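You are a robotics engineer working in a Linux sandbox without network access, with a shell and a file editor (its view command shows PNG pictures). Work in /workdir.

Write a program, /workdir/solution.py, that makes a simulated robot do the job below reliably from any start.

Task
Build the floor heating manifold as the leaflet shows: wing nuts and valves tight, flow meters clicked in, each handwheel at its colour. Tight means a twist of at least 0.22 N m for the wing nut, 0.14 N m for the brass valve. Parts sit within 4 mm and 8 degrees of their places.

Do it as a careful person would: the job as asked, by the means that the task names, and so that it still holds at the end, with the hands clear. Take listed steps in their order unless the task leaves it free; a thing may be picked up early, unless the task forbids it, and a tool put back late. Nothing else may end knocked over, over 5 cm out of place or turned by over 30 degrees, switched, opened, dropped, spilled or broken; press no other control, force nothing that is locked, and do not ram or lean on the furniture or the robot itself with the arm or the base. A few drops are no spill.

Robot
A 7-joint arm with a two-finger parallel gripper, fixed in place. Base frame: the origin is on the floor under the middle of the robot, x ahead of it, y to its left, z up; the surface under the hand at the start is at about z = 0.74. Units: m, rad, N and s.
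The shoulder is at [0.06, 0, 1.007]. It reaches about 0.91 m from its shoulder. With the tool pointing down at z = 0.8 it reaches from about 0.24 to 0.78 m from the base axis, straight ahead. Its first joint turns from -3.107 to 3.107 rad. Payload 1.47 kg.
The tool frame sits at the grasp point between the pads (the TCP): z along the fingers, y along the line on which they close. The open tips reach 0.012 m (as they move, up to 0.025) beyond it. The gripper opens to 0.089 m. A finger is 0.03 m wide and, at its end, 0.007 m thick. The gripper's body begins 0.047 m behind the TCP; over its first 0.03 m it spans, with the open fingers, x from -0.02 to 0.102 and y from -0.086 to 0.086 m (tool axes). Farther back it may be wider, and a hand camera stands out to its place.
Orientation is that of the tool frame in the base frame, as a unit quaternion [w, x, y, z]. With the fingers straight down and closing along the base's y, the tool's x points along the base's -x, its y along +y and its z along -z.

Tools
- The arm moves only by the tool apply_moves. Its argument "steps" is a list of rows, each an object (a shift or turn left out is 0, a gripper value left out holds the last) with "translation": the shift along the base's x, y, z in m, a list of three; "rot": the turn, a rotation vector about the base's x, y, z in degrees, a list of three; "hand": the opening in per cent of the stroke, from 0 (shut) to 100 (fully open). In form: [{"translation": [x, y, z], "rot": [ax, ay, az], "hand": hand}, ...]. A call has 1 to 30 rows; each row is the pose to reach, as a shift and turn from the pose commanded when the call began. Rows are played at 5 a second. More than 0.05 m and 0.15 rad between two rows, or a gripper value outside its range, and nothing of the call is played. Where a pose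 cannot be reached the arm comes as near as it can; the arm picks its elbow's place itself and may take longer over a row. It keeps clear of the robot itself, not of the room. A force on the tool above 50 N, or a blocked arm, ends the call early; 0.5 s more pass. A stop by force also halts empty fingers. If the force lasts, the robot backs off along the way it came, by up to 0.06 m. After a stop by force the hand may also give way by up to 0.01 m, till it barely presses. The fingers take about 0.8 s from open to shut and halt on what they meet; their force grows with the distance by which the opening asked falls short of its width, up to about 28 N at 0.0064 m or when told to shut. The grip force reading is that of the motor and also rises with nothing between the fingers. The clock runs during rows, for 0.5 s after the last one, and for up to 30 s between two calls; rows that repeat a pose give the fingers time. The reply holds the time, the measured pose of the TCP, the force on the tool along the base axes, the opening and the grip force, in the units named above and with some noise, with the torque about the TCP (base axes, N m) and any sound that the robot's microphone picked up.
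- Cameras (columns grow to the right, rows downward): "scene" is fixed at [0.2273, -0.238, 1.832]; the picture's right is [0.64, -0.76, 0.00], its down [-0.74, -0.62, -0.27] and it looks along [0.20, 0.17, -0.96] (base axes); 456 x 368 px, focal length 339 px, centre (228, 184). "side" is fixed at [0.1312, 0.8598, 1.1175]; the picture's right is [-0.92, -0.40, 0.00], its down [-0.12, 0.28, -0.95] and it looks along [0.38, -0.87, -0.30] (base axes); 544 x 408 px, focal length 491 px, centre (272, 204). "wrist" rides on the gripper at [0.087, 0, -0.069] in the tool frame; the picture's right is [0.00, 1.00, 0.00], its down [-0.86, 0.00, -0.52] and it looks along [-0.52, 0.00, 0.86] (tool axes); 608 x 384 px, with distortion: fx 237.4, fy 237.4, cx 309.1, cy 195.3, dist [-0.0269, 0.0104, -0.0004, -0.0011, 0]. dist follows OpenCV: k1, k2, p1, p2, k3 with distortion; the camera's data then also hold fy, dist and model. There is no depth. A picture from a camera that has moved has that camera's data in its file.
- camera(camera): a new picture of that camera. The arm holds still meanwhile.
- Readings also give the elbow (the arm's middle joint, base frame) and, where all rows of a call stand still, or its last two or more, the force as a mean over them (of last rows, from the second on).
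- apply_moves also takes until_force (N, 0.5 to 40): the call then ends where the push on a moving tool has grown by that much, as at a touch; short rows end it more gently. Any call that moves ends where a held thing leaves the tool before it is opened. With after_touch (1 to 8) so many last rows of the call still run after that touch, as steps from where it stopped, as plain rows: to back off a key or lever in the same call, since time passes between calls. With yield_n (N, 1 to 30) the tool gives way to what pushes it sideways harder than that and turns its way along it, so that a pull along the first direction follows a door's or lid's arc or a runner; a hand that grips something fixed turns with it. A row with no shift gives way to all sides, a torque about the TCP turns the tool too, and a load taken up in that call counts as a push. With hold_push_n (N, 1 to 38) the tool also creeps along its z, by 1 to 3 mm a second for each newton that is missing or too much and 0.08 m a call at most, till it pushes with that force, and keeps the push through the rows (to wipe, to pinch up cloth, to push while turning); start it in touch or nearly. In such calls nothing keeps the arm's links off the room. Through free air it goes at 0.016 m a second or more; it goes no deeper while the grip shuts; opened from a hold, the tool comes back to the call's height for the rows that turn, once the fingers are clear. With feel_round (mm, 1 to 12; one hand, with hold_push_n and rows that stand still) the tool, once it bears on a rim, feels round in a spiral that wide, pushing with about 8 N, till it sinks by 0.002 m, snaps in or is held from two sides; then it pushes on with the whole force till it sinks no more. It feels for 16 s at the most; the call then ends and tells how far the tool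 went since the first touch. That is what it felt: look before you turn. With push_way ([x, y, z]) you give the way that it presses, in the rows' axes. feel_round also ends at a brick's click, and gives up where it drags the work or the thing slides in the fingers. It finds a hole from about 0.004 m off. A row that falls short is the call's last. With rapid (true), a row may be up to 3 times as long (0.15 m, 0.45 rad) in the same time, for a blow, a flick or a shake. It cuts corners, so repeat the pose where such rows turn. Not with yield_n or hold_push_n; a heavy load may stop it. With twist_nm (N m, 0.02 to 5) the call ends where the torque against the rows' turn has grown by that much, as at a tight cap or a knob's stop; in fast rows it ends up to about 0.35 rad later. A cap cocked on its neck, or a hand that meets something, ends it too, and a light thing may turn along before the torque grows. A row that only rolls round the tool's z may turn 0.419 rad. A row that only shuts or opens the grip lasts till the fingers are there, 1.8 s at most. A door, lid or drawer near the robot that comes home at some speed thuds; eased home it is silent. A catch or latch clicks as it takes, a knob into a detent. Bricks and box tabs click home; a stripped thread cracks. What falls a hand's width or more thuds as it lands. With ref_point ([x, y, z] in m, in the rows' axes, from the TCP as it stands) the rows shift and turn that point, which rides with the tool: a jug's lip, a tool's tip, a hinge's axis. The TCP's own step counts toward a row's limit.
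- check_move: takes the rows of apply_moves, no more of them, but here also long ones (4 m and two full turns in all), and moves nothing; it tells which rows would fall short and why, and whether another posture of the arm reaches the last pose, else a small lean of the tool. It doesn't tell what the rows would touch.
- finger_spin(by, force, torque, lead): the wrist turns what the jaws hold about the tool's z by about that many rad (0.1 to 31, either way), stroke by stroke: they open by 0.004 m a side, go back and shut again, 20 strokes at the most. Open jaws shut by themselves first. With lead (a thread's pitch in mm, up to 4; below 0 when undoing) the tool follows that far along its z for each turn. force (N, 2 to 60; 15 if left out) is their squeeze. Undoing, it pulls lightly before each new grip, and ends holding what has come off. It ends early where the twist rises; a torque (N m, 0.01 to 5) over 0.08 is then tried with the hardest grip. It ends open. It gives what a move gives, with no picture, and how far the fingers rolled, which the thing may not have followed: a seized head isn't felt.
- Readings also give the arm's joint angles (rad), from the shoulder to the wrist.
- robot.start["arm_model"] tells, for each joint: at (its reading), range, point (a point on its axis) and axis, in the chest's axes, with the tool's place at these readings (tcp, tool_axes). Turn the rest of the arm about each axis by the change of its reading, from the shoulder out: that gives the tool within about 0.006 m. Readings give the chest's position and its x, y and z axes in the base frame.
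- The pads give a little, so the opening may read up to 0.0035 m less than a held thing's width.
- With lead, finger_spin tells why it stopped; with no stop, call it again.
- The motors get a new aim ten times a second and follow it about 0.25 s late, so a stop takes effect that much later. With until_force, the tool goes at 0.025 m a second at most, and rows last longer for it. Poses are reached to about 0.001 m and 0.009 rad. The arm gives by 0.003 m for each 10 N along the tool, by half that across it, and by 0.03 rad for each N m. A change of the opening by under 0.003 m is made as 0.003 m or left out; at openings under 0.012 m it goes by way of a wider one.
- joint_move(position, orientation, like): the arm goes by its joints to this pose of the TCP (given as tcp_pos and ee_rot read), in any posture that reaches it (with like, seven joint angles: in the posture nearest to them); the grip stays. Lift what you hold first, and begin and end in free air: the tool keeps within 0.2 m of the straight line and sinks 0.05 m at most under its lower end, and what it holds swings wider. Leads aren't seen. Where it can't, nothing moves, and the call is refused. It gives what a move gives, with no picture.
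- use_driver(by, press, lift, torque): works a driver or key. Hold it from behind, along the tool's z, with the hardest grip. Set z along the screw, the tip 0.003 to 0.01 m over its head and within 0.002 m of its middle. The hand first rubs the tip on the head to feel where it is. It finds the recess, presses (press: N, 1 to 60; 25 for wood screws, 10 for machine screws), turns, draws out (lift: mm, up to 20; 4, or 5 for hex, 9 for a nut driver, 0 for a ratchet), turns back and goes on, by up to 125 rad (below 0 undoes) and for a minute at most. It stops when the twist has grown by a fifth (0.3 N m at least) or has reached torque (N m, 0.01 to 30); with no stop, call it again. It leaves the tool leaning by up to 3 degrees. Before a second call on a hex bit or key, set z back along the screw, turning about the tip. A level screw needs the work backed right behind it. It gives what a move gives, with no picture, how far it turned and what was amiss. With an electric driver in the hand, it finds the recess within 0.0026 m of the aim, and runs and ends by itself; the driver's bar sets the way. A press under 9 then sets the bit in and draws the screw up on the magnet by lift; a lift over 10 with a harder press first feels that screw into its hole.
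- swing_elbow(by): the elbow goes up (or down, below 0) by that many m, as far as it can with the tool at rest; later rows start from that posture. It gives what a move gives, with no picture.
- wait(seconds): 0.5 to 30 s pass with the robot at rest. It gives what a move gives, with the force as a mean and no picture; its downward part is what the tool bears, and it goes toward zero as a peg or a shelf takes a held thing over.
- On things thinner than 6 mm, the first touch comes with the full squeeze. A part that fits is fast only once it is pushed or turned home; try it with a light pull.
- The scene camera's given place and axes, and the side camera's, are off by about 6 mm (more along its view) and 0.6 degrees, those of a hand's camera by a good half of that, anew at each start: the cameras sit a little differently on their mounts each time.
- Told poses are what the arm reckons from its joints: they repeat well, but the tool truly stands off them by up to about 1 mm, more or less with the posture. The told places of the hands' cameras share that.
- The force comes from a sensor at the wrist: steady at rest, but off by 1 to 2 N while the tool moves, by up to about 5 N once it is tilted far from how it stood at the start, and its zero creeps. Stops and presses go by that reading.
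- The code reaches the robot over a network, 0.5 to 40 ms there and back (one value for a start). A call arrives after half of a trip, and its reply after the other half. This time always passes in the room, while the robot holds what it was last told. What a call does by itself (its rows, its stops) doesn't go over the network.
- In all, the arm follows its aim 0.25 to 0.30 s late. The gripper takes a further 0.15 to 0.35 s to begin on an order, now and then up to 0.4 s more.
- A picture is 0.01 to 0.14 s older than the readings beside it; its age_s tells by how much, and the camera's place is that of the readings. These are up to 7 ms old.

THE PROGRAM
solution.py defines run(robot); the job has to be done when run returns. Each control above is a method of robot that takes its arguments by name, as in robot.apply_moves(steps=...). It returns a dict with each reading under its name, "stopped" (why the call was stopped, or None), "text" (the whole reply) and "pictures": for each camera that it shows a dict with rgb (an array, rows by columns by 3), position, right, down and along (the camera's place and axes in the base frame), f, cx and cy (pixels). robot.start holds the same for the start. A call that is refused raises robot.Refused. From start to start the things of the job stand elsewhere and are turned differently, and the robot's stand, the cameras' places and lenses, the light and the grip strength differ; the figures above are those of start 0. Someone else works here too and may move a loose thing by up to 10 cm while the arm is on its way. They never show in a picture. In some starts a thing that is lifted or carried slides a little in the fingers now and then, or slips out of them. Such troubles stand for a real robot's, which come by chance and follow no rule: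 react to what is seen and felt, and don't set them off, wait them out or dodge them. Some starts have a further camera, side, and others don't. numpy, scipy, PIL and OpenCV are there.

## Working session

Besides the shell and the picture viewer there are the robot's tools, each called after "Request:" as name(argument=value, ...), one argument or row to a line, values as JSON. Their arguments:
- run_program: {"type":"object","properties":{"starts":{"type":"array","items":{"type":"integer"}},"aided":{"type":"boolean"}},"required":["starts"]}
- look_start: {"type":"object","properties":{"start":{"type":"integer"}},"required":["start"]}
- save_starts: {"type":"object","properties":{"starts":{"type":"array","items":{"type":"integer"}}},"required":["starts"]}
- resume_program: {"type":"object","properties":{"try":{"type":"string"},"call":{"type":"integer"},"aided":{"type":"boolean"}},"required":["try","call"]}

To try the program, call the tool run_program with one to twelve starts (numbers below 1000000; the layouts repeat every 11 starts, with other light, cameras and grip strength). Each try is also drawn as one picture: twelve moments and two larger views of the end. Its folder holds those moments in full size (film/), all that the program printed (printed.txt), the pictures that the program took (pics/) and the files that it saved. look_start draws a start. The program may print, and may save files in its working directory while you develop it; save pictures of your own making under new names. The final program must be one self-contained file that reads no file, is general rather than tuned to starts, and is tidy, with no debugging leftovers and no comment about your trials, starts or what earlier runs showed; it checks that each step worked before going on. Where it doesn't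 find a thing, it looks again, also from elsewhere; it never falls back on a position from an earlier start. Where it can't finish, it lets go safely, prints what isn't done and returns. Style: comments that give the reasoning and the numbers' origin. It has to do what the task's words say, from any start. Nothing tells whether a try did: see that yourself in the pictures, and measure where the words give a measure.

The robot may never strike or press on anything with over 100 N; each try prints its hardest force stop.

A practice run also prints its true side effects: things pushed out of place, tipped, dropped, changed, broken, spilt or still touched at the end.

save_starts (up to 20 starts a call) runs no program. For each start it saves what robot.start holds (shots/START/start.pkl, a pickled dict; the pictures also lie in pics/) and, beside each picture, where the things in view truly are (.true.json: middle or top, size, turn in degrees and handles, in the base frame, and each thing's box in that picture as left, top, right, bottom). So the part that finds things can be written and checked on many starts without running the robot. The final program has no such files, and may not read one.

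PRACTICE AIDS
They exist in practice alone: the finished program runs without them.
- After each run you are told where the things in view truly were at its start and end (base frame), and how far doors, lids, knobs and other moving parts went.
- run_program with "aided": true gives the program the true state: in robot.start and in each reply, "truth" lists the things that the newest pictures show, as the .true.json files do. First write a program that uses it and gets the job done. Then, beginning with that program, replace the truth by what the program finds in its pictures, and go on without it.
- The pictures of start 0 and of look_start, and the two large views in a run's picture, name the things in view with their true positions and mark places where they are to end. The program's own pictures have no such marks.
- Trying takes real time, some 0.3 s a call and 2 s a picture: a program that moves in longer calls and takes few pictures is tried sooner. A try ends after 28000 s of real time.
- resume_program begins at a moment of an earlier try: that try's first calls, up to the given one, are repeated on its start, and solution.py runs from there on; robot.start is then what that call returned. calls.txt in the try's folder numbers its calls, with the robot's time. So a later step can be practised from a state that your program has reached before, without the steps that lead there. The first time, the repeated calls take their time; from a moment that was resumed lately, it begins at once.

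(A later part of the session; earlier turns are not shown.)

View /workdir/v/a.png

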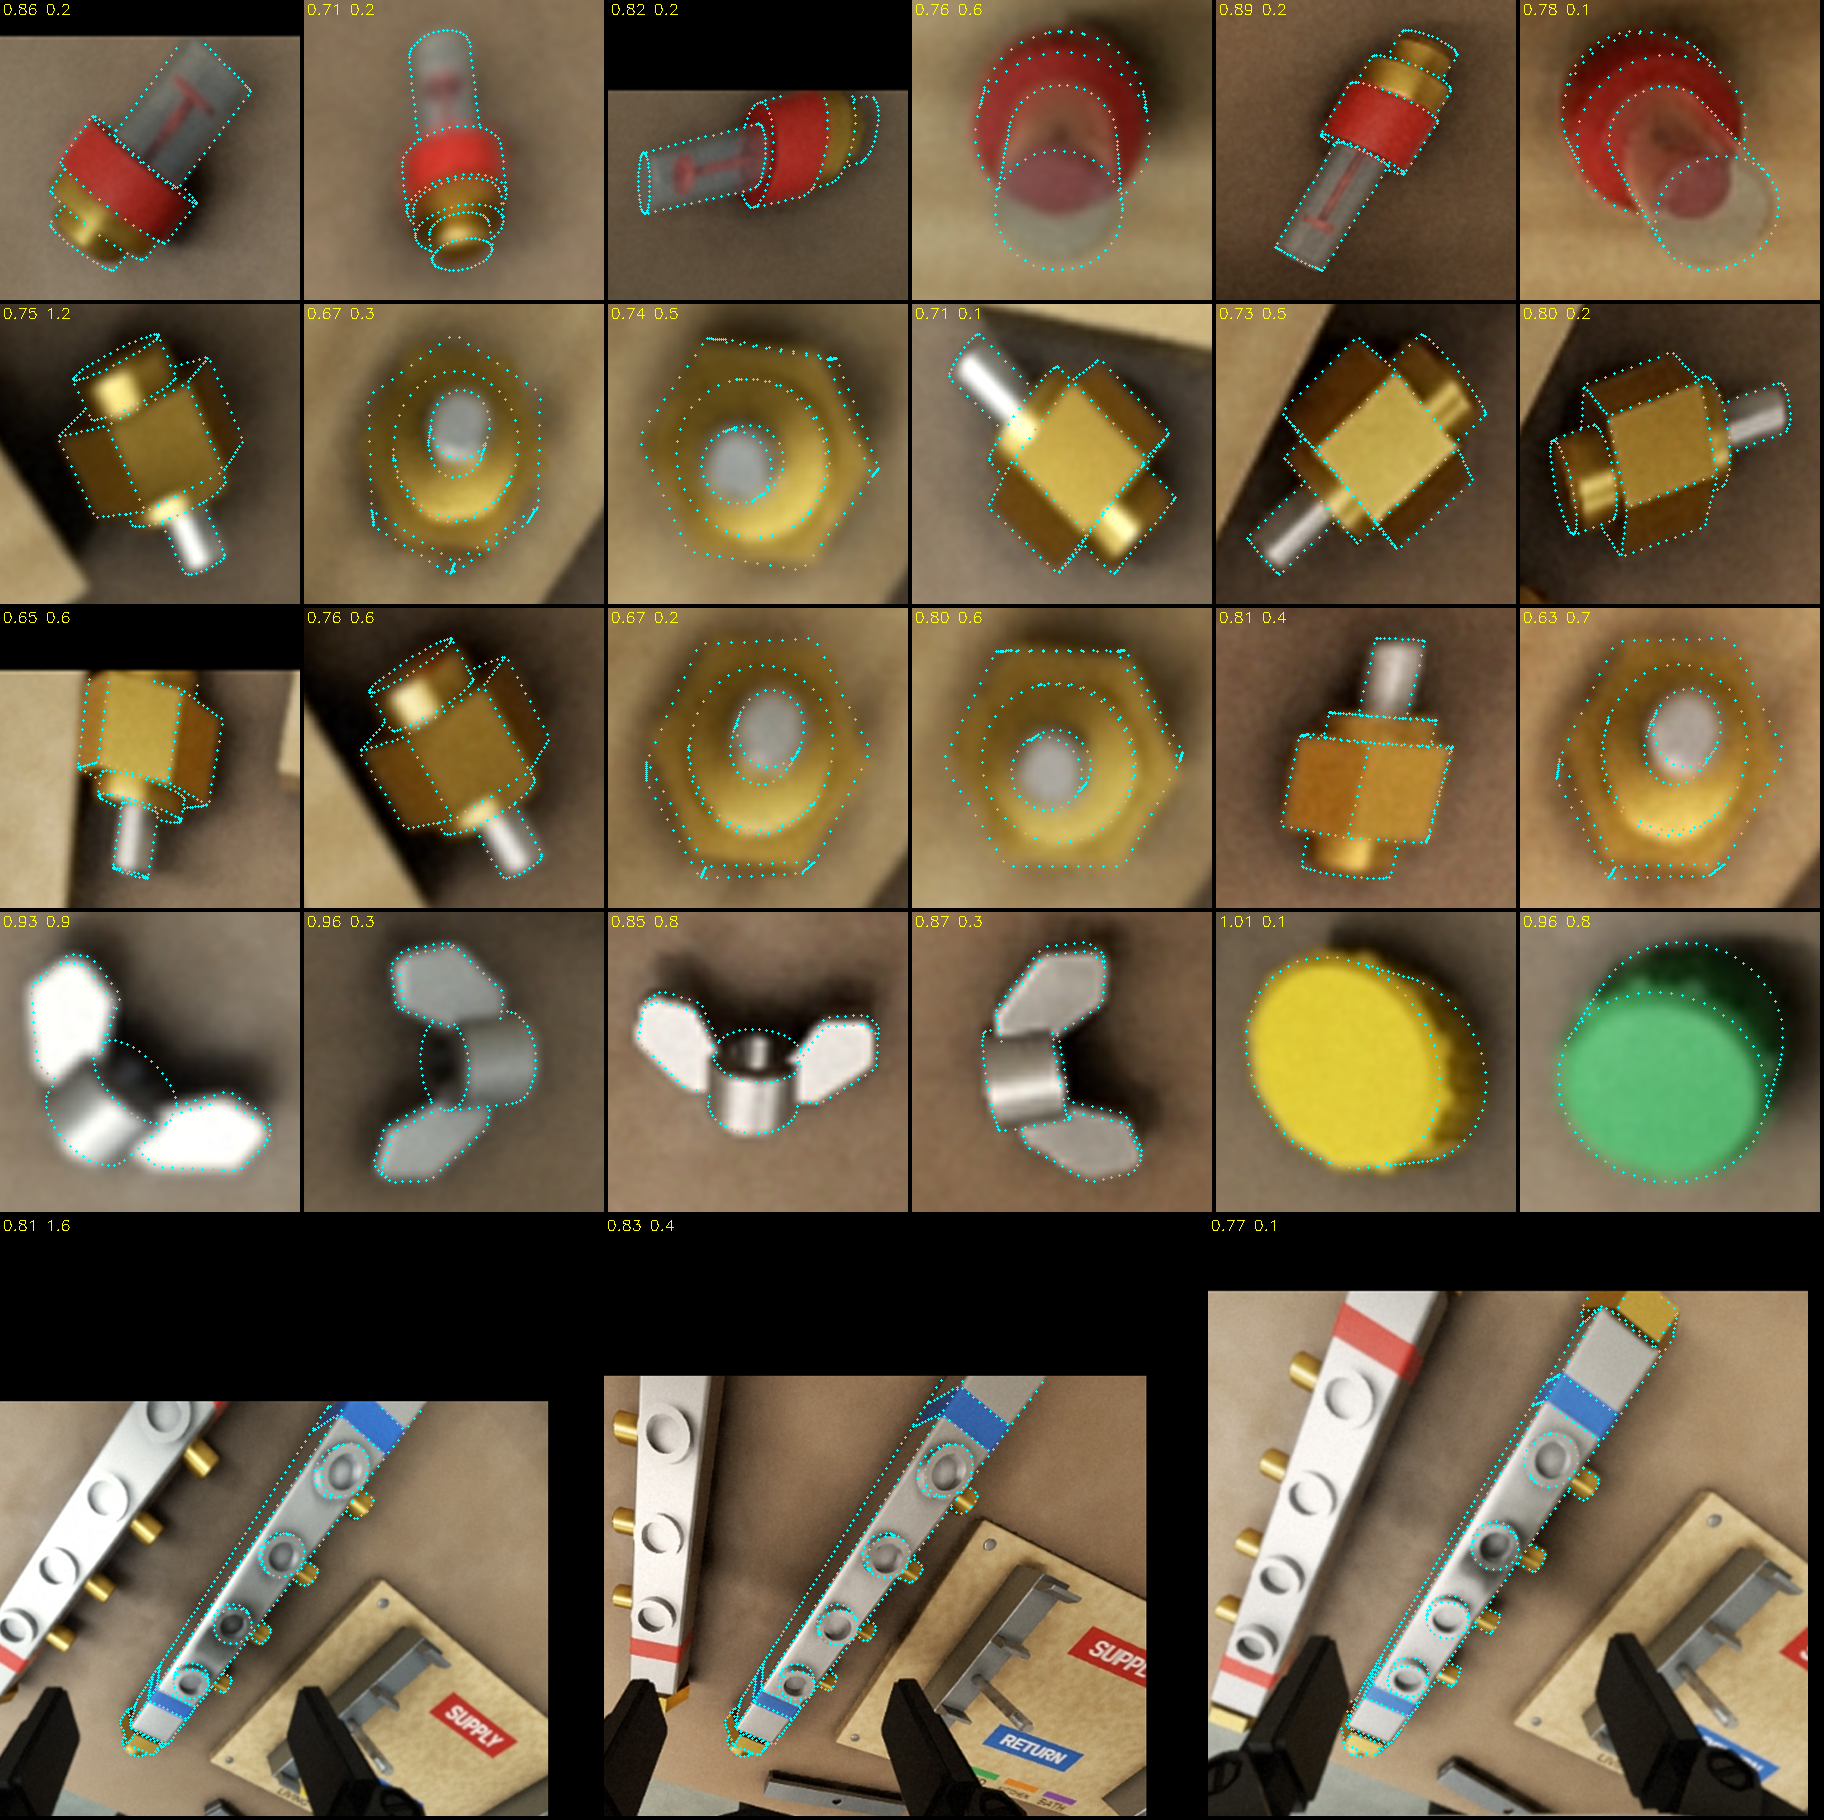

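```bash
cd /workdir && ls && cat mk.sh && wc -l src/* && cat src/a_core.py src/b_view.py
```

```text
base.py
cal.pkl
cal0.py
cal1.py
dbg.py
geo.py
mk.sh
mont.py
pics
rect.py
runs
shots
solution.py
src
start0
t0.py
t1.py
t10.py
t2.py
t3.py
t4.py
t5.py
t6.py
t7.py
t8.py
t9.py
t_collect.py
v
#!/bin/bash
cd /workdir; cat src/[a-z]_*.py "$@" > solution.py
  115 src/a_core.py
  151 src/b_view.py
  157 src/c_shapes.py
  138 src/d_match.py
  149 src/e_find.py
  710 total
from functools import cached_property, lru_cache

import cv2
import numpy as np
from scipy.ndimage import map_coordinates
from scipy.optimize import least_squares
from scipy.spatial import ConvexHull
from scipy.spatial.transform import Rotation

MM, DEG = 0.001, np.pi / 180
X, Y, Z = np.eye(3)


class Trouble(Exception):
    """A step did not work; the caller looks again and retries, or gives up."""


# ---------------------------------------------------------------- geometry

def turn(vector):
    """The rotation matrix of a rotation vector."""
    return cv2.Rodrigues(np.asarray(vector, float))[0]


def turn_vector(R):
    return Rotation.from_matrix(R).as_rotvec()


def unit(v):
    return v / np.linalg.norm(v)


def heading(v):
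    return np.arctan2(v[1], v[0])


def wrap(angle, period=2 * np.pi):
    return (angle + period / 2) % period - period / 2


class Pose:
    """A rigid frame: axes R (as columns) and origin p."""

    def __init__(self, R=np.eye(3), p=(0, 0, 0)):
        self.R, self.p = np.array(R, float), np.array(p, float)

    def __matmul__(self, other):
        return Pose(self.R @ other.R, self(other.p))

    def __call__(self, points):
        return np.asarray(points) @ self.R.T + self.p

    def inv(self):
        return Pose(self.R.T, -self.p @ self.R)

    def shifted(self, by):
        return Pose(self.R, self.p + by)

    def turned(self, vector, about=None):
        about, R = self.p if about is None else about, turn(vector)
        return Pose(R @ self.R, about + R @ (self.p - about))

    def back(self, distance):
        """This tool pose, drawn back along its fingers."""
        return self.shifted(-distance * self.R[:, 2])


def tool_axes(azimuth, tilt=0.0):
    """Fingers down, the hand camera looking toward the azimuth; a tilt above 0 points the fingers that way too."""
    return turn(Z * azimuth) @ turn(-Y * tilt) @ np.diag([-1.0, 1, -1])


def tool_pose(reply):
    w, x, y, z = reply["ee_rot"]
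    return Pose(Rotation.from_quat([x, y, z, w]).as_matrix(), reply["tcp_pos"])


class Kinematics:
    """The arm's model from robot.start, to know reach and posture before a move is asked for."""

    def __init__(self, start):
        model = start["arm_model"]
        chest = Pose(np.array(start["chest axes"]).T, start["chest position"])
        self.at = np.array(model["at"])
        self.low, self.high = np.array(model["range"]).T
        self.points = chest(model["point"])
        self.axes = np.array([chest.R @ unit(np.array(a)) for a in model["axis"]])
        self.tool = chest @ Pose(np.array(model["tool_axes"]).T, model["tcp"])
        self.cross = np.array([np.cross(np.eye(3), a) for a in self.axes])

    def forward(self, q):
        """The tool's pose, and a point and the direction of each joint's axis."""
        d = (q - self.at)[:, None, None]
        turns = np.eye(3) + np.sin(d) * self.cross + (1 - np.cos(d)) * (self.cross @ self.cross)
        R, t, points, axes = np.eye(3), np.zeros(3), np.empty((7, 3)), np.empty((7, 3))
        for i in range(7):
            points[i], axes[i] = R @ self.points[i] + t, R @ self.axes[i]
            R = R @ turns[i]
            t = points[i] - R @ self.points[i]
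        return Pose(R, t) @ self.tool, points, axes

    def solve(self, pose):
        """Joint angles with the elbow up (third joint near 0), or None where the pose is out of reach."""
        q = np.array([heading(pose.p - self.points[0]), 0.2, 0, 1.8, 0, 1.4, 0])
        for _ in range(40):
            tool, points, axes = self.forward(q)
            miss = np.r_[pose.p - tool.p, 0.3 * turn_vector(pose.R @ tool.R.T), -0.01 * q[2]]
            J = np.vstack([np.cross(axes, tool.p - points).T, 0.3 * axes.T, 0.01 * np.eye(7)[2]])
            step = np.linalg.solve(J.T @ J + 1e-4 * np.eye(7), J.T @ miss)
            q = q + step * min(1, 0.5 / np.abs(step).max())
            q[6] = wrap(q[6])
            q[:6] = np.clip(q[:6], self.low[:6] + 0.05, self.high[:6] - 0.05)
            if np.abs(step).max() < 1e-3:
                break
        return q if np.linalg.norm(miss[:6]) < 1.5 * MM and self.low[6] + 0.03 < q[6] < self.high[6] - 0.03 else None


# ---------------------------------------------------------------- pictures

class View:
    """A picture with its camera. The mount is the hand camera's true place within its told one."""

    def __init__(self, picture, mount, tool=None, opening=0.0):
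        self.rgb = np.asarray(picture["rgb"], np.float32)
        self.told = Pose(np.array([picture["right"], picture["down"], picture["along"]]).T, picture["position"])
        self.camera = self.told @ mount
        self.f = np.array([picture["f"], picture.get("fy", picture["f"])])
        self.centre = np.array([picture["cx"], picture["cy"]])
        self.dist = np.array(picture.get("dist", np.zeros(5)), float)
        self.tool, self.opening = tool, opening

    def project(self, points):
        """Pixels of base-frame points; what lies behind or far beside the camera lands outside the picture."""
        c = (points - self.camera.p) @ self.camera.R
        n = np.clip(c[..., :2] / np.maximum(c[..., 2:], 1e-4), -2.5, 2.5)
        x, y = n[..., 0], n[..., 1]
        r2 = x * x + y * y
        k1, k2, p1, p2, k3 = self.dist
        radial = 1 + r2 * (k1 + r2 * (k2 + r2 * k3))
        bent = np.stack([x * radial + 2 * p1 * x * y + p2 * (r2 + 2 * x * x),
                         y * radial + 2 * p2 * x * y + p1 * (r2 + 2 * y * y)], -1)
        return np.where(r2[..., None] < 3.2, bent, n) * self.f + self.centre

    def on_level(self, pixels, z):
        """Where the rays of these pixels meet the level z."""
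        K = np.array([[self.f[0], 0, self.centre[0]], [0, self.f[1], self.centre[1]], [0, 0, 1]])
        n = cv2.undistortPoints(np.asarray(pixels, float).reshape(-1, 1, 2), K, self.dist)[:, 0]
        rays = np.c_[n, np.ones(len(n))] @ self.camera.R.T
        return self.camera.p + rays * ((z - self.camera.p[2]) / np.minimum(rays[:, 2], -1e-3))[:, None]

    def shows(self, points, things=()):
        """Which points are in the picture and hidden neither by the fingers nor by one of the things."""
        pixels, eye = self.project(points), self.camera.p
        seen = ((pixels > 2) & (pixels < np.array(self.rgb.shape[1::-1]) - 3)).all(1)
        screens = [(thing.shape, thing.pose) for thing in things]
        if self.tool is not None:
            screens.append((hand_shape(round(self.opening / MM), False), self.tool))
        rays = (points - eye) / ((points - eye) ** 2).sum(1)[:, None] ** 0.5
        for shape, pose in screens:
            to_middle = pose(shape.middle) - eye
            near = seen & (to_middle @ to_middle - (rays @ to_middle) ** 2 < shape.radius ** 2)
            if near.any():
                inverse = pose.inv()
                seen[near] = ~shape.hides(inverse(eye), inverse(points[near]))
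        return seen

    def sample(self, image, points, outside=0.0):
        """The image's values at base-frame points, given as a two-dimensional array of points."""
        return cv2.remap(image, self.project(points).astype(np.float32), None, cv2.INTER_LINEAR, borderValue=outside)


def log_colour(rgb):
    """Red over green, blue over green and brightness, as logarithms: a colour cast or exposure only shifts them."""
    r, g, b = np.moveaxis(np.log(rgb + 8), -1, 0)
    return np.stack([r - g, b - g, (r + g + b) / 3], -1)


# ---------------------------------------------------------------- the board

# The board's frame: origin on the table under the middle between the studs, x to the right, y to the back.
# Lengths of things are in mm, as measured in the hand camera's pictures.
BOARD_TOP = 12
STATIONS = (-75, -25, 25, 75)
BAR_ROW = 52
STUDS, STUD_TOP = (-125, 125), 82
LABELS = [(0, BAR_ROW, 50, 12.7), (0, -BAR_ROW, 50, 12.7)] + [(x, -96, 20, 3.8) for x in STATIONS]


def spot_board(view, table):
    """The board's rough pose from its red and blue label (100 x 25 mm, side by side), or None."""
    step, corner = 2 * MM, np.array([-0.2, -0.9, table + BOARD_TOP * MM])
    rows, columns = np.mgrid[:900, :600]
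    colour = log_colour(view.sample(view.rgb, corner + step * np.stack([columns, rows, 0 * rows], -1)))
    red, blue = colour[..., 0], colour[..., 1]
    found = []
    for mask in (red > 0.35) & (red + blue > 0.4), blue - red > 0.45:
        mask = cv2.morphologyEx(mask.astype(np.uint8), cv2.MORPH_CLOSE, np.ones((7, 7), np.uint8))
        boxes = [cv2.minAreaRect(c) for c in cv2.findContours(mask, cv2.RETR_EXTERNAL, cv2.CHAIN_APPROX_NONE)[0]]
        found.append([(corner + step * np.r_[middle, 0], angle * DEG + (size[0] < size[1]) * np.pi / 2)
                      for middle, size, angle in boxes if 40 < max(size) < 58 and 6 < min(size) < 18])
    for supply, a in found[0]:
        for flow_back, b in found[1]:
            yaw = heading(supply - flow_back) - np.pi / 2
            if (abs(np.linalg.norm(supply - flow_back) - 2 * BAR_ROW * MM) < 12 * MM
                    and max(abs(wrap(a - yaw, np.pi)), abs(wrap(b - yaw, np.pi))) < 12 * DEG):
                return Pose(turn(Z * yaw), (supply + flow_back) / 2 - Z * BOARD_TOP * MM)
    return None


def find_edges(view, points, tangents, reach):
    """For points on straight edges: the sharpest change of colour within reach (pixels) across each edge.

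    Returns which were found, their pixels and the edges' normals in the picture."""
    pixels = view.project(points)
    normals = (view.project(points + tangents * MM) - pixels)[:, ::-1] * [1, -1]
    normals /= np.linalg.norm(normals, axis=1)[:, None] + 1e-9
    offsets = np.arange(-reach - 1, reach + 1.01, 0.25)
    line = pixels[:, None] + offsets[:, None] * normals[:, None]
    smooth = cv2.GaussianBlur(view.rgb, (0, 0), 0.6)
    profile = np.stack([map_coordinates(smooth[..., k], [line[..., 1], line[..., 0]], cval=0) for k in range(3)], -1)
    change = np.linalg.norm(profile[:, 8:] - profile[:, :-8], axis=2)
    peak = np.clip(change.argmax(1), 1, change.shape[1] - 2)
    before, at, after = (change[np.arange(len(peak)), peak + k] for k in (-1, 0, 1))
    offset = offsets[4 + peak] + 0.125 * (before - after) / (before - 2 * at + after - 1e-9)
    # A dark stretch is a finger or the picture's border.
    found = (at >= np.maximum(before, after)) & (at > 20) & (profile.max(2).min(1) > 70)
    return found, pixels + offset[:, None] * normals, normals


def calibrate(views, board):
    """Fits the board's pose and the hand camera's mount to the labels' edges in views from several sides.

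    The told mount is off by several mm, more than the ports and studs allow."""
    points, tangents = [], []
    for x, y, half_x, half_y in LABELS:
        for side in -1, 1:
            for t in np.linspace(-0.85, 0.85, 12):
                points.append((x + t * half_x, y + side * half_y, BOARD_TOP))
                tangents.append(X)
            for t in np.linspace(-0.6, 0.6, 6 if half_y > 10 else 3):
                points.append((x + side * half_x, y + t * half_y, BOARD_TOP))
                tangents.append(Y)
    points, tangents = np.array(points) * MM, np.array(tangents)

    def unpack(v):
        mount = Pose(turn(v[7:]), v[4:7])
        for view in views:
            view.camera = view.told @ mount
        return board.shifted(v[:3]).turned(Z * v[3]), mount

    def misses(v, edges):
        seen = unpack(v)[0](points)
        across = [((view.project(seen) - pixels) * normals).sum(1)[found]
                  for view, (found, pixels, normals) in zip(views, edges)]
        return np.concatenate(across + [v[4:7] / 0.01, v[7:] / 0.02])

    # The first search starts from each view's own sighting, as the letters would draw a wide search astray.
    v, poses = np.zeros(10), [spot_board(view, board.p[2]) or board for view in views]
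    for reach in 3, 3, 2, 2:
        edges = [find_edges(view, pose(points), tangents @ pose.R.T, reach) for view, pose in zip(views, poses)]
        v = least_squares(misses, v, args=(edges,), loss="soft_l1", f_scale=0.3, x_scale=MM).x
        poses = [unpack(v)[0]] * len(views)
    left = np.abs(misses(v, edges))
    if len(left) < 0.4 * len(points) * len(views) or np.median(left) > 0.6:
        raise Trouble("the board's labels do not fit the pictures")
    return unpack(v)
```

```bash
cd /workdir && cat src/c_shapes.py src/d_match.py
```

```text
# ---------------------------------------------------------------- shapes (mm)

TABLE, WOOD, STEEL, GLASS, PAPER, BRASS, RED, BLUE, YELLOW, GREEN, ORANGE, PURPLE = range(12)
WHEEL_COLOURS = {"yellow": YELLOW, "green": GREEN, "orange": ORANGE, "purple": PURPLE}


def box(x, y, z):
    return np.array([(a, b, c) for a in x for b in y for c in z], float)


def rod(diameter, ends, axis=2, at=(0, 0), sides=20):
    """The corners of a round or six-sided piece along one of the axes."""
    angles = np.arange(sides) * 2 * np.pi / sides
    ring = np.c_[np.cos(angles), np.sin(angles)] * diameter / 2 + at
    return np.array([np.insert(point, axis, end) for point in ring for end in ends])


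class Shape:
    """Convex pieces, each of one material, with points on their faces and edges for pictures and clearances."""

    def __init__(self, pieces, spacing):
        self.spacing = spacing * MM
        hulls = [ConvexHull(corners * MM) for corners, _ in pieces]
        planes = [np.unique(hull.equations.round(6) + 0.0, axis=0) for hull in hulls]
        self.planes, self.first = np.vstack(planes), np.cumsum([0] + [len(p) for p in planes[:-1]])
        self.corners = np.vstack([hull.points for hull in hulls])
        self.middle = (self.corners.min(0) + self.corners.max(0)) / 2
        self.radius = np.linalg.norm(self.corners - self.middle, axis=1).max()
        self.hulls, self.materials = hulls, [material for _, material in pieces]

    @cached_property
    def faces(self):
        """Evenly spread points of the outer surface: points, normals, materials."""
        rows = []
        for hull, material in zip(self.hulls, self.materials):
            a, b, c = hull.points[hull.simplices].transpose(1, 0, 2)
            area = np.cumsum(np.linalg.norm(np.cross(b - a, c - a), axis=1)) / 2 / self.spacing ** 2
            n = np.arange(int(area[-1])) + 0.5
            i, along = np.searchsorted(area, n), np.sqrt(n * 0.7548777 % 1)[:, None]
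            across = (n * 0.5698403 % 1)[:, None]  # steps of the plastic number leave no clumps or gaps
            points = a[i] + along * (b[i] - a[i] + across * (c[i] - b[i]))
            rows.append(np.c_[points, hull.equations[i, :3], np.full(len(n), material)])
        rows = np.vstack(rows)
        rows = rows[self.distance(rows[:, :3] + 0.3 * MM * rows[:, 3:6]) > 0]
        return rows[:, :3], rows[:, 3:6], rows[:, 6].astype(int)

    @cached_property
    def edges(self):
        """Points on the pieces' edges: points, tangents, both faces' normals, lengths, materials."""
        rows = []
        for hull, material in zip(self.hulls, self.materials):
            for i, k in np.ndindex(hull.neighbors.shape):
                one, other = hull.equations[[i, hull.neighbors[i, k]], :3]
                if i < hull.neighbors[i, k] and one @ other < 0.9999:
                    a, b = hull.points[np.delete(hull.simplices[i], k)]
                    length = np.linalg.norm(b - a)
                    n = int(np.ceil(length / self.spacing))
                    rows += [np.r_[a + (b - a) * (j + 0.5) / n, unit(b - a), one, other, length / n, material]
                             for j in range(n)]
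        rows = np.array(rows)
        return rows[:, :3], rows[:, 3:6], rows[:, 6:9], rows[:, 9:12], rows[:, 12], rows[:, 13].astype(int)

    @cached_property
    def skin(self):
        return np.vstack([self.faces[0], self.edges[0]])

    def distance(self, points):
        """How far each point lies outside, below 0 inside; near corners it errs on the safe side."""
        return np.maximum.reduceat(points @ self.planes[:, :3].T + self.planes[:, 3], self.first, 1).min(1)

    def hides(self, eye, points):
        """Whether the shape lies between the eye and each point."""
        rays = points - eye
        slope = (rays @ self.planes[:, :3].T).astype(np.float32)
        t = -(self.planes @ np.r_[eye, 1]).astype(np.float32) / np.where(slope == 0, 1e-12, slope)
        enter = np.maximum.reduceat(np.where(slope < 0, t, 0), self.first, 1)
        leave = np.minimum.reduceat(np.where(slope < 0, 9, t), self.first, 1)
        return (enter < np.minimum(leave - 1e-4, 1 - 0.4 * MM / np.linalg.norm(rays, axis=1)[:, None])).any(1)


def bar_shape(band):
    """Origin in the tube's middle; the inlet is at -x and the outlets point to -y, as when it is built in."""
    cuts = (-138, -108, -95, 95, 108, 138)
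    pieces = [(box(cuts[i:i + 2], (-17, 17), (-17, 17)), band if i % 2 else STEEL) for i in range(5)]
    pieces += [(rod(45, ends, 0, sides=6), BRASS) for ends in ((-152, -138), (138, 152))]
    pieces += [(rod(24, (-168, -152), 0), BRASS)]
    pieces += [(rod(24, (17, 25.5), 2, (x, 0)), STEEL) for x in STATIONS]
    pieces += [(rod(14, (-33, -17), 1, (x, 0), 12), BRASS) for x in STATIONS]
    return Shape(pieces, 4)


def board_shape():
    pieces = [(box((-175, 175), (-115, 95), (0, BOARD_TOP)), WOOD)]
    for x in STUDS:
        pieces += [(box((x - 11, x + 11), (-79, 79), (BOARD_TOP, 34)), STEEL), (rod(8, (34, STUD_TOP), 2, (x, 0)), STEEL)]
        pieces += [(box((x - 11, x + 11), (y - 3, y + 3), (34, 44)), STEEL) for y in (-75, -29, 29, 75)]
    return Shape(pieces, 6)


def nut_shape():
    wing = ((7, 3), (12, 3), (21, 12), (20.5, 19), (18, 21), (11, 19.5), (7, 11))
    wings = [np.array([(side * x, y, z) for x, z in wing for y in (-1.5, 1.5)]) for side in (-1, 1)]
    return Shape([(corners, STEEL) for corners in [rod(16, (0, 11))] + wings], 1.6)


def leaflet_shape():
    """Origin in the middle of its lower edge; it leans back by 28 degrees."""
    return Shape([(box((-210, 210), (0, 3), (0, 320)) @ turn(-X * 28 * DEG).T, PAPER)], 10)


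# The round parts have their origin in the middle of their foot, and z up along their axis.
SHAPES = {
    "meter": Shape([(rod(15, (0, 7)), BRASS), (rod(22, (7, 14)), BRASS), (rod(25, (14, 27)), RED),
                    (rod(15.5, (27, 57)), GLASS)], 2),
    "valve": Shape([(rod(15, (0, 7)), BRASS), (rod(27, (7, 22), sides=6), BRASS), (rod(17, (22, 26)), BRASS),
                    (rod(7.5, (26, 38), sides=12), STEEL)], 1.6),
    "nut": nut_shape(),
    "strap": Shape([(box((-11, 11), (-74, 74), (0, 5)), STEEL)]
                   + [(box((-11, 11), ends, (-9, 0)), STEEL) for ends in ((-74, -71), (71, 74))], 3),
    "red bar": bar_shape(RED),
    "blue bar": bar_shape(BLUE),
    "rack": Shape([(box((-105, 105), (-52, 52), (0, 16)), WOOD)], 5),
    "board": board_shape(),
    "leaflet": leaflet_shape(),
    **{f"{name} wheel": Shape([(rod(30, (0, 22)), colour)], 2) for name, colour in WHEEL_COLOURS.items()},
}


def fingertip(opening):
    """How far the tips reach beyond the TCP: the fingers swing on 55 mm links, so 12 mm when open and 25 mm shut."""
    return -0.030 + np.sqrt(0.055 ** 2 - (opening / 2 - 0.009) ** 2)


@lru_cache(maxsize=None)
def hand_shape(opening_mm, whole=True):
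    """The hand in the tool's frame, a little larger than it is; if not whole, what its own camera sees of it."""
    tip, half = fingertip(opening_mm * MM) / MM, opening_mm / 2
    outlines = ([(0, 0), (7, 0), (0, 36), (12, 36)], [(0, 36), (12, 30), (33, 54), (33, 72), (4, 72)])
    pieces = [np.array([(x, side * (half + out), tip - behind) for out, behind in outline for x in (-15, 15)])
              for outline in outlines for side in (-1, 1)]
    pieces += [box((-20, 20), (-half - 36, half + 36), (-100, -47))]
    if whole:
        pieces += [box((-56, 45), (-62, 62), (-230, -82)), box((40, 104), (-26, 26), (-110, -47))]
    return Shape([(corners, TABLE) for corners in pieces], 10)


class Thing:
    """Something on the table: its kind, its pose, and whether it is still to be built in."""

    def __init__(self, kind, pose, loose=True):
        self.kind, self.shape, self.pose, self.loose = kind, SHAPES[kind], pose, loose

    @property
    def middle(self):
        return self.pose(self.shape.middle)


# ---------------------------------------------------------------- matching shapes to pictures

# Seen from the table's colour, each material lies along a ray in the plane of the two log colour ratios:
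# its direction and spread in degrees, and the distance from which on a pixel counts as that material.
HUES = {STEEL: (128, 50, 0.12), PAPER: (128, 50, 0.12), GLASS: (95, 80, 0.09), BRASS: (-79, 22, 0.27),
        RED: (-4, 34, 0.38), BLUE: (130, 28, 0.5), YELLOW: (-88, 15, 0.5), GREEN: (-160, 35, 0.35),
        ORANGE: (-57, 22, 0.45), PURPLE: (72, 28, 0.4)}


def ramp(x):
    return np.clip(x + 0.5, 0, 1)


def read_picture(view, table_colour):
    """Gives the view its maps: how much each pixel looks like each material, and its edges by direction."""
    smooth = cv2.GaussianBlur(view.rgb, (0, 0), 0.7)
    colour = log_colour(smooth)
    a, b = np.moveaxis(colour[..., :2] - table_colour, -1, 0)
    light = colour[..., 2] - np.median(colour[:len(colour) * 3 // 5, :, 2])
    hue, distance = np.arctan2(b, a) / DEG, np.hypot(a, b)
    looks = np.zeros((12,) + a.shape, np.float32)
    for material, (direction, spread, least) in HUES.items():
        looks[material] = ramp(2 - 2 * np.abs(wrap(hue - direction, 360)) / spread) * ramp(1.2 * (distance / least - 1))
    looks[[STEEL, PAPER, GLASS]] *= ramp(colour[..., 2] * 2 - 7.6)  # the black fingers have no colour either
    looks[[STEEL, PAPER]] *= ramp(5 - 10 * distance)
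    looks[BRASS] = np.maximum(looks[BRASS], 0.6 * ramp(4 * (light - 0.7)))  # a gleam on brass is white
    looks[YELLOW] *= 0.5 + 0.5 * ramp(3 * (distance + 0.8 * light - 0.7))  # brass that strong in colour is dark
    looks[WOOD] = ramp(-14 * (a + 0.6 * b + 0.04)) * ramp(4 - 8 * distance)
    view.looks = looks

    # The edge maps are 1 on an edge's crest however strong it is, and hold twice its normal's angle.
    gx, gy = (cv2.Sobel(np.log(smooth + 25), cv2.CV_32F, *order, scale=1 / 8) for order in ((1, 0), (0, 1)))
    xx, yy, xy = (gx * gx).sum(2), (gy * gy).sum(2), (gx * gy).sum(2)
    crest = cv2.dilate(xx + yy, np.ones((3, 3), np.uint8)) + 0.004
    view.ridges = np.dstack([(xx - yy) / crest, 2 * xy / crest])
    return view


class Sighting:
    """What a view should show of a thing at about its pose: its faces, its edges and a rim of background."""

    def __init__(self, view, thing, others=(), most=260):
        self.view, shape, pose = view, thing.shape, thing.pose
        eye = pose.inv()(view.camera.p)

        def towards_eye(points):
            return (eye - points) / np.linalg.norm(eye - points, axis=1)[:, None]

        def thin(chosen, limit):
            chosen = np.flatnonzero(chosen)
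            return chosen[np.linspace(0, len(chosen) - 1, min(limit, len(chosen))).astype(int)], max(1, len(chosen) / limit)

        points, normals, materials = shape.faces
        rays = towards_eye(points)
        facing = (normals * rays).sum(1)
        # Steel that mirrors the table has the table's colour.
        mirrors = (materials == STEEL) & ((2 * facing[:, None] * normals - rays) @ pose.R[2] < 0.1)
        k, share = thin((facing > 0.1) & ~mirrors, most)
        faces, face_materials, areas = points[k], materials[k], facing[k] * share * shape.spacing ** 2

        points, tangents, one, other, lengths, materials = shape.edges
        rays = towards_eye(points)
        front_one, front_other = (one * rays).sum(1) > 0, (other * rays).sum(1) > 0
        outline = front_one != front_other
        k, share = thin(outline | (front_one & front_other & ((one * other).sum(1) < 0.6)), most)
        outward = np.cross(tangents[k], rays[k])
        lengths = lengths[k] * share * np.linalg.norm(outward, axis=1) * np.where(outline[k], 1, 0.6)
        outward *= (np.sign((outward * (one + other)[k]).sum(1)) / (np.linalg.norm(outward, axis=1) + 1e-9))[:, None]
        edges, tangents, outline = points[k], tangents[k], outline[k]
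        rim = edges[outline] + outward[outline] * max(2.5 * MM, shape.spacing)

        points = np.vstack([faces, edges, rim])
        role = np.repeat([0, 1, 2], [len(faces), len(edges), len(rim)])
        seen = ~shape.hides(eye, np.where(role[:, None] == 2, 2 * points - eye, points))
        weight = np.r_[areas, lengths, lengths[outline]] * seen
        # A small piece of another material, like a band or a stem, tells more than its area.
        weight[role == 0] /= (np.bincount(face_materials, weight[role == 0], 12) + 2e-5)[face_materials] ** 0.65
        weight[role == 0] *= np.where(np.isin(face_materials, (RED, BLUE)), 2.5, 1)
        whole = np.array([weight[role == r].sum() for r in range(3)]) + 1e-12
        seen &= view.shows(pose(points), others)
        self.share = weight[seen & (role == 1)].sum() / whole[1]
        self.points, self.role, self.weight = pose(points[seen]), role[seen], (weight / whole[role])[seen]
        self.material = np.r_[face_materials, materials[k], materials[k][outline]][seen]
        on_edge = self.points[self.role == 1]
        along = view.project(on_edge + tangents[seen[role == 1]] @ pose.R.T * MM) - view.project(on_edge)
        angle = 2 * np.arctan2(along[:, 0], -along[:, 1])
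        self.normals = np.c_[np.cos(angle), np.sin(angle)]

    def scores(self, turns, shifts):
        """How well the picture agrees after each of these moves of the thing: about 1 at best, 0 for bare table."""
        if not len(self.points):
            return np.zeros(len(shifts))
        pixels = self.view.project(self.points @ turns.transpose(0, 2, 1) + shifts[:, None]).astype(np.float32)
        rows, columns = self.view.rgb.shape[:2]
        stacked = np.stack([pixels[..., 0], np.clip(pixels[..., 1], 0, rows - 1) + rows * self.material], -1)
        looks = cv2.remap(self.view.looks.reshape(-1, columns), stacked.astype(np.float32), None, cv2.INTER_LINEAR)
        score = looks @ (self.weight * np.array([0.6, 0, -0.4])[self.role])
        if len(self.normals):
            ridges = cv2.remap(self.view.ridges, np.ascontiguousarray(pixels[:, self.role == 1]), None, cv2.INTER_LINEAR)
            score += 0.8 * (ridges * self.normals).sum(2) @ self.weight[self.role == 1]
        return score


def fit(thing, views, others, freedom, rounds=5, tries=60):
    """Moves the thing to where the views show it best, and returns its score and how many views' worth was seen.

    Each row of freedom is a turn about the thing's middle and a shift, by about as much as it may be off.
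    The search draws moves at random and narrows in on the best of them."""
    sightings = [s for s in (Sighting(view, thing, others) for view in views) if s.share > 0.15]
    if not sightings:
        return 0.0, 0.0
    middle, random = thing.middle, np.random.default_rng(0)
    weights = np.array([1 / np.linalg.norm(s.view.camera.p - middle) for s in sightings])
    weights /= weights @ [max(s.share, 0.6) for s in sightings]

    def scores(steps):
        moves = steps @ freedom
        turns = Rotation.from_rotvec(moves[:, :3]).as_matrix()
        shifts = middle - turns @ middle + moves[:, 3:]
        return weights @ [s.scores(turns, shifts) for s in sightings] - 0.004 * (steps ** 2).sum(1)

    mean, spread = np.zeros(len(freedom)), np.ones(len(freedom))
    for _ in range(rounds):
        steps = np.vstack([mean, mean + spread * random.standard_normal((tries, len(mean)))])
        best = steps[np.argsort(-scores(steps))[:max(4, tries // 10)]]
        rank = 1 / np.arange(1, len(best) + 1)
        mean = np.average(best, 0, rank)
        spread = 0.7 * np.sqrt(np.average((best - mean) ** 2, 0, rank)) + 0.3 * spread
    move = mean @ freedom
    thing.pose = thing.pose.turned(move[:3], middle).shifted(move[3:])
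    return scores(mean[None])[0], sum(s.share for s in sightings)


def on_table(shift, angle):
    """The freedom of a thing that rests on the table."""
    return np.array([np.r_[0, 0, 0, X * shift], np.r_[0, 0, 0, Y * shift], np.r_[Z * angle, 0, 0, 0]])
```

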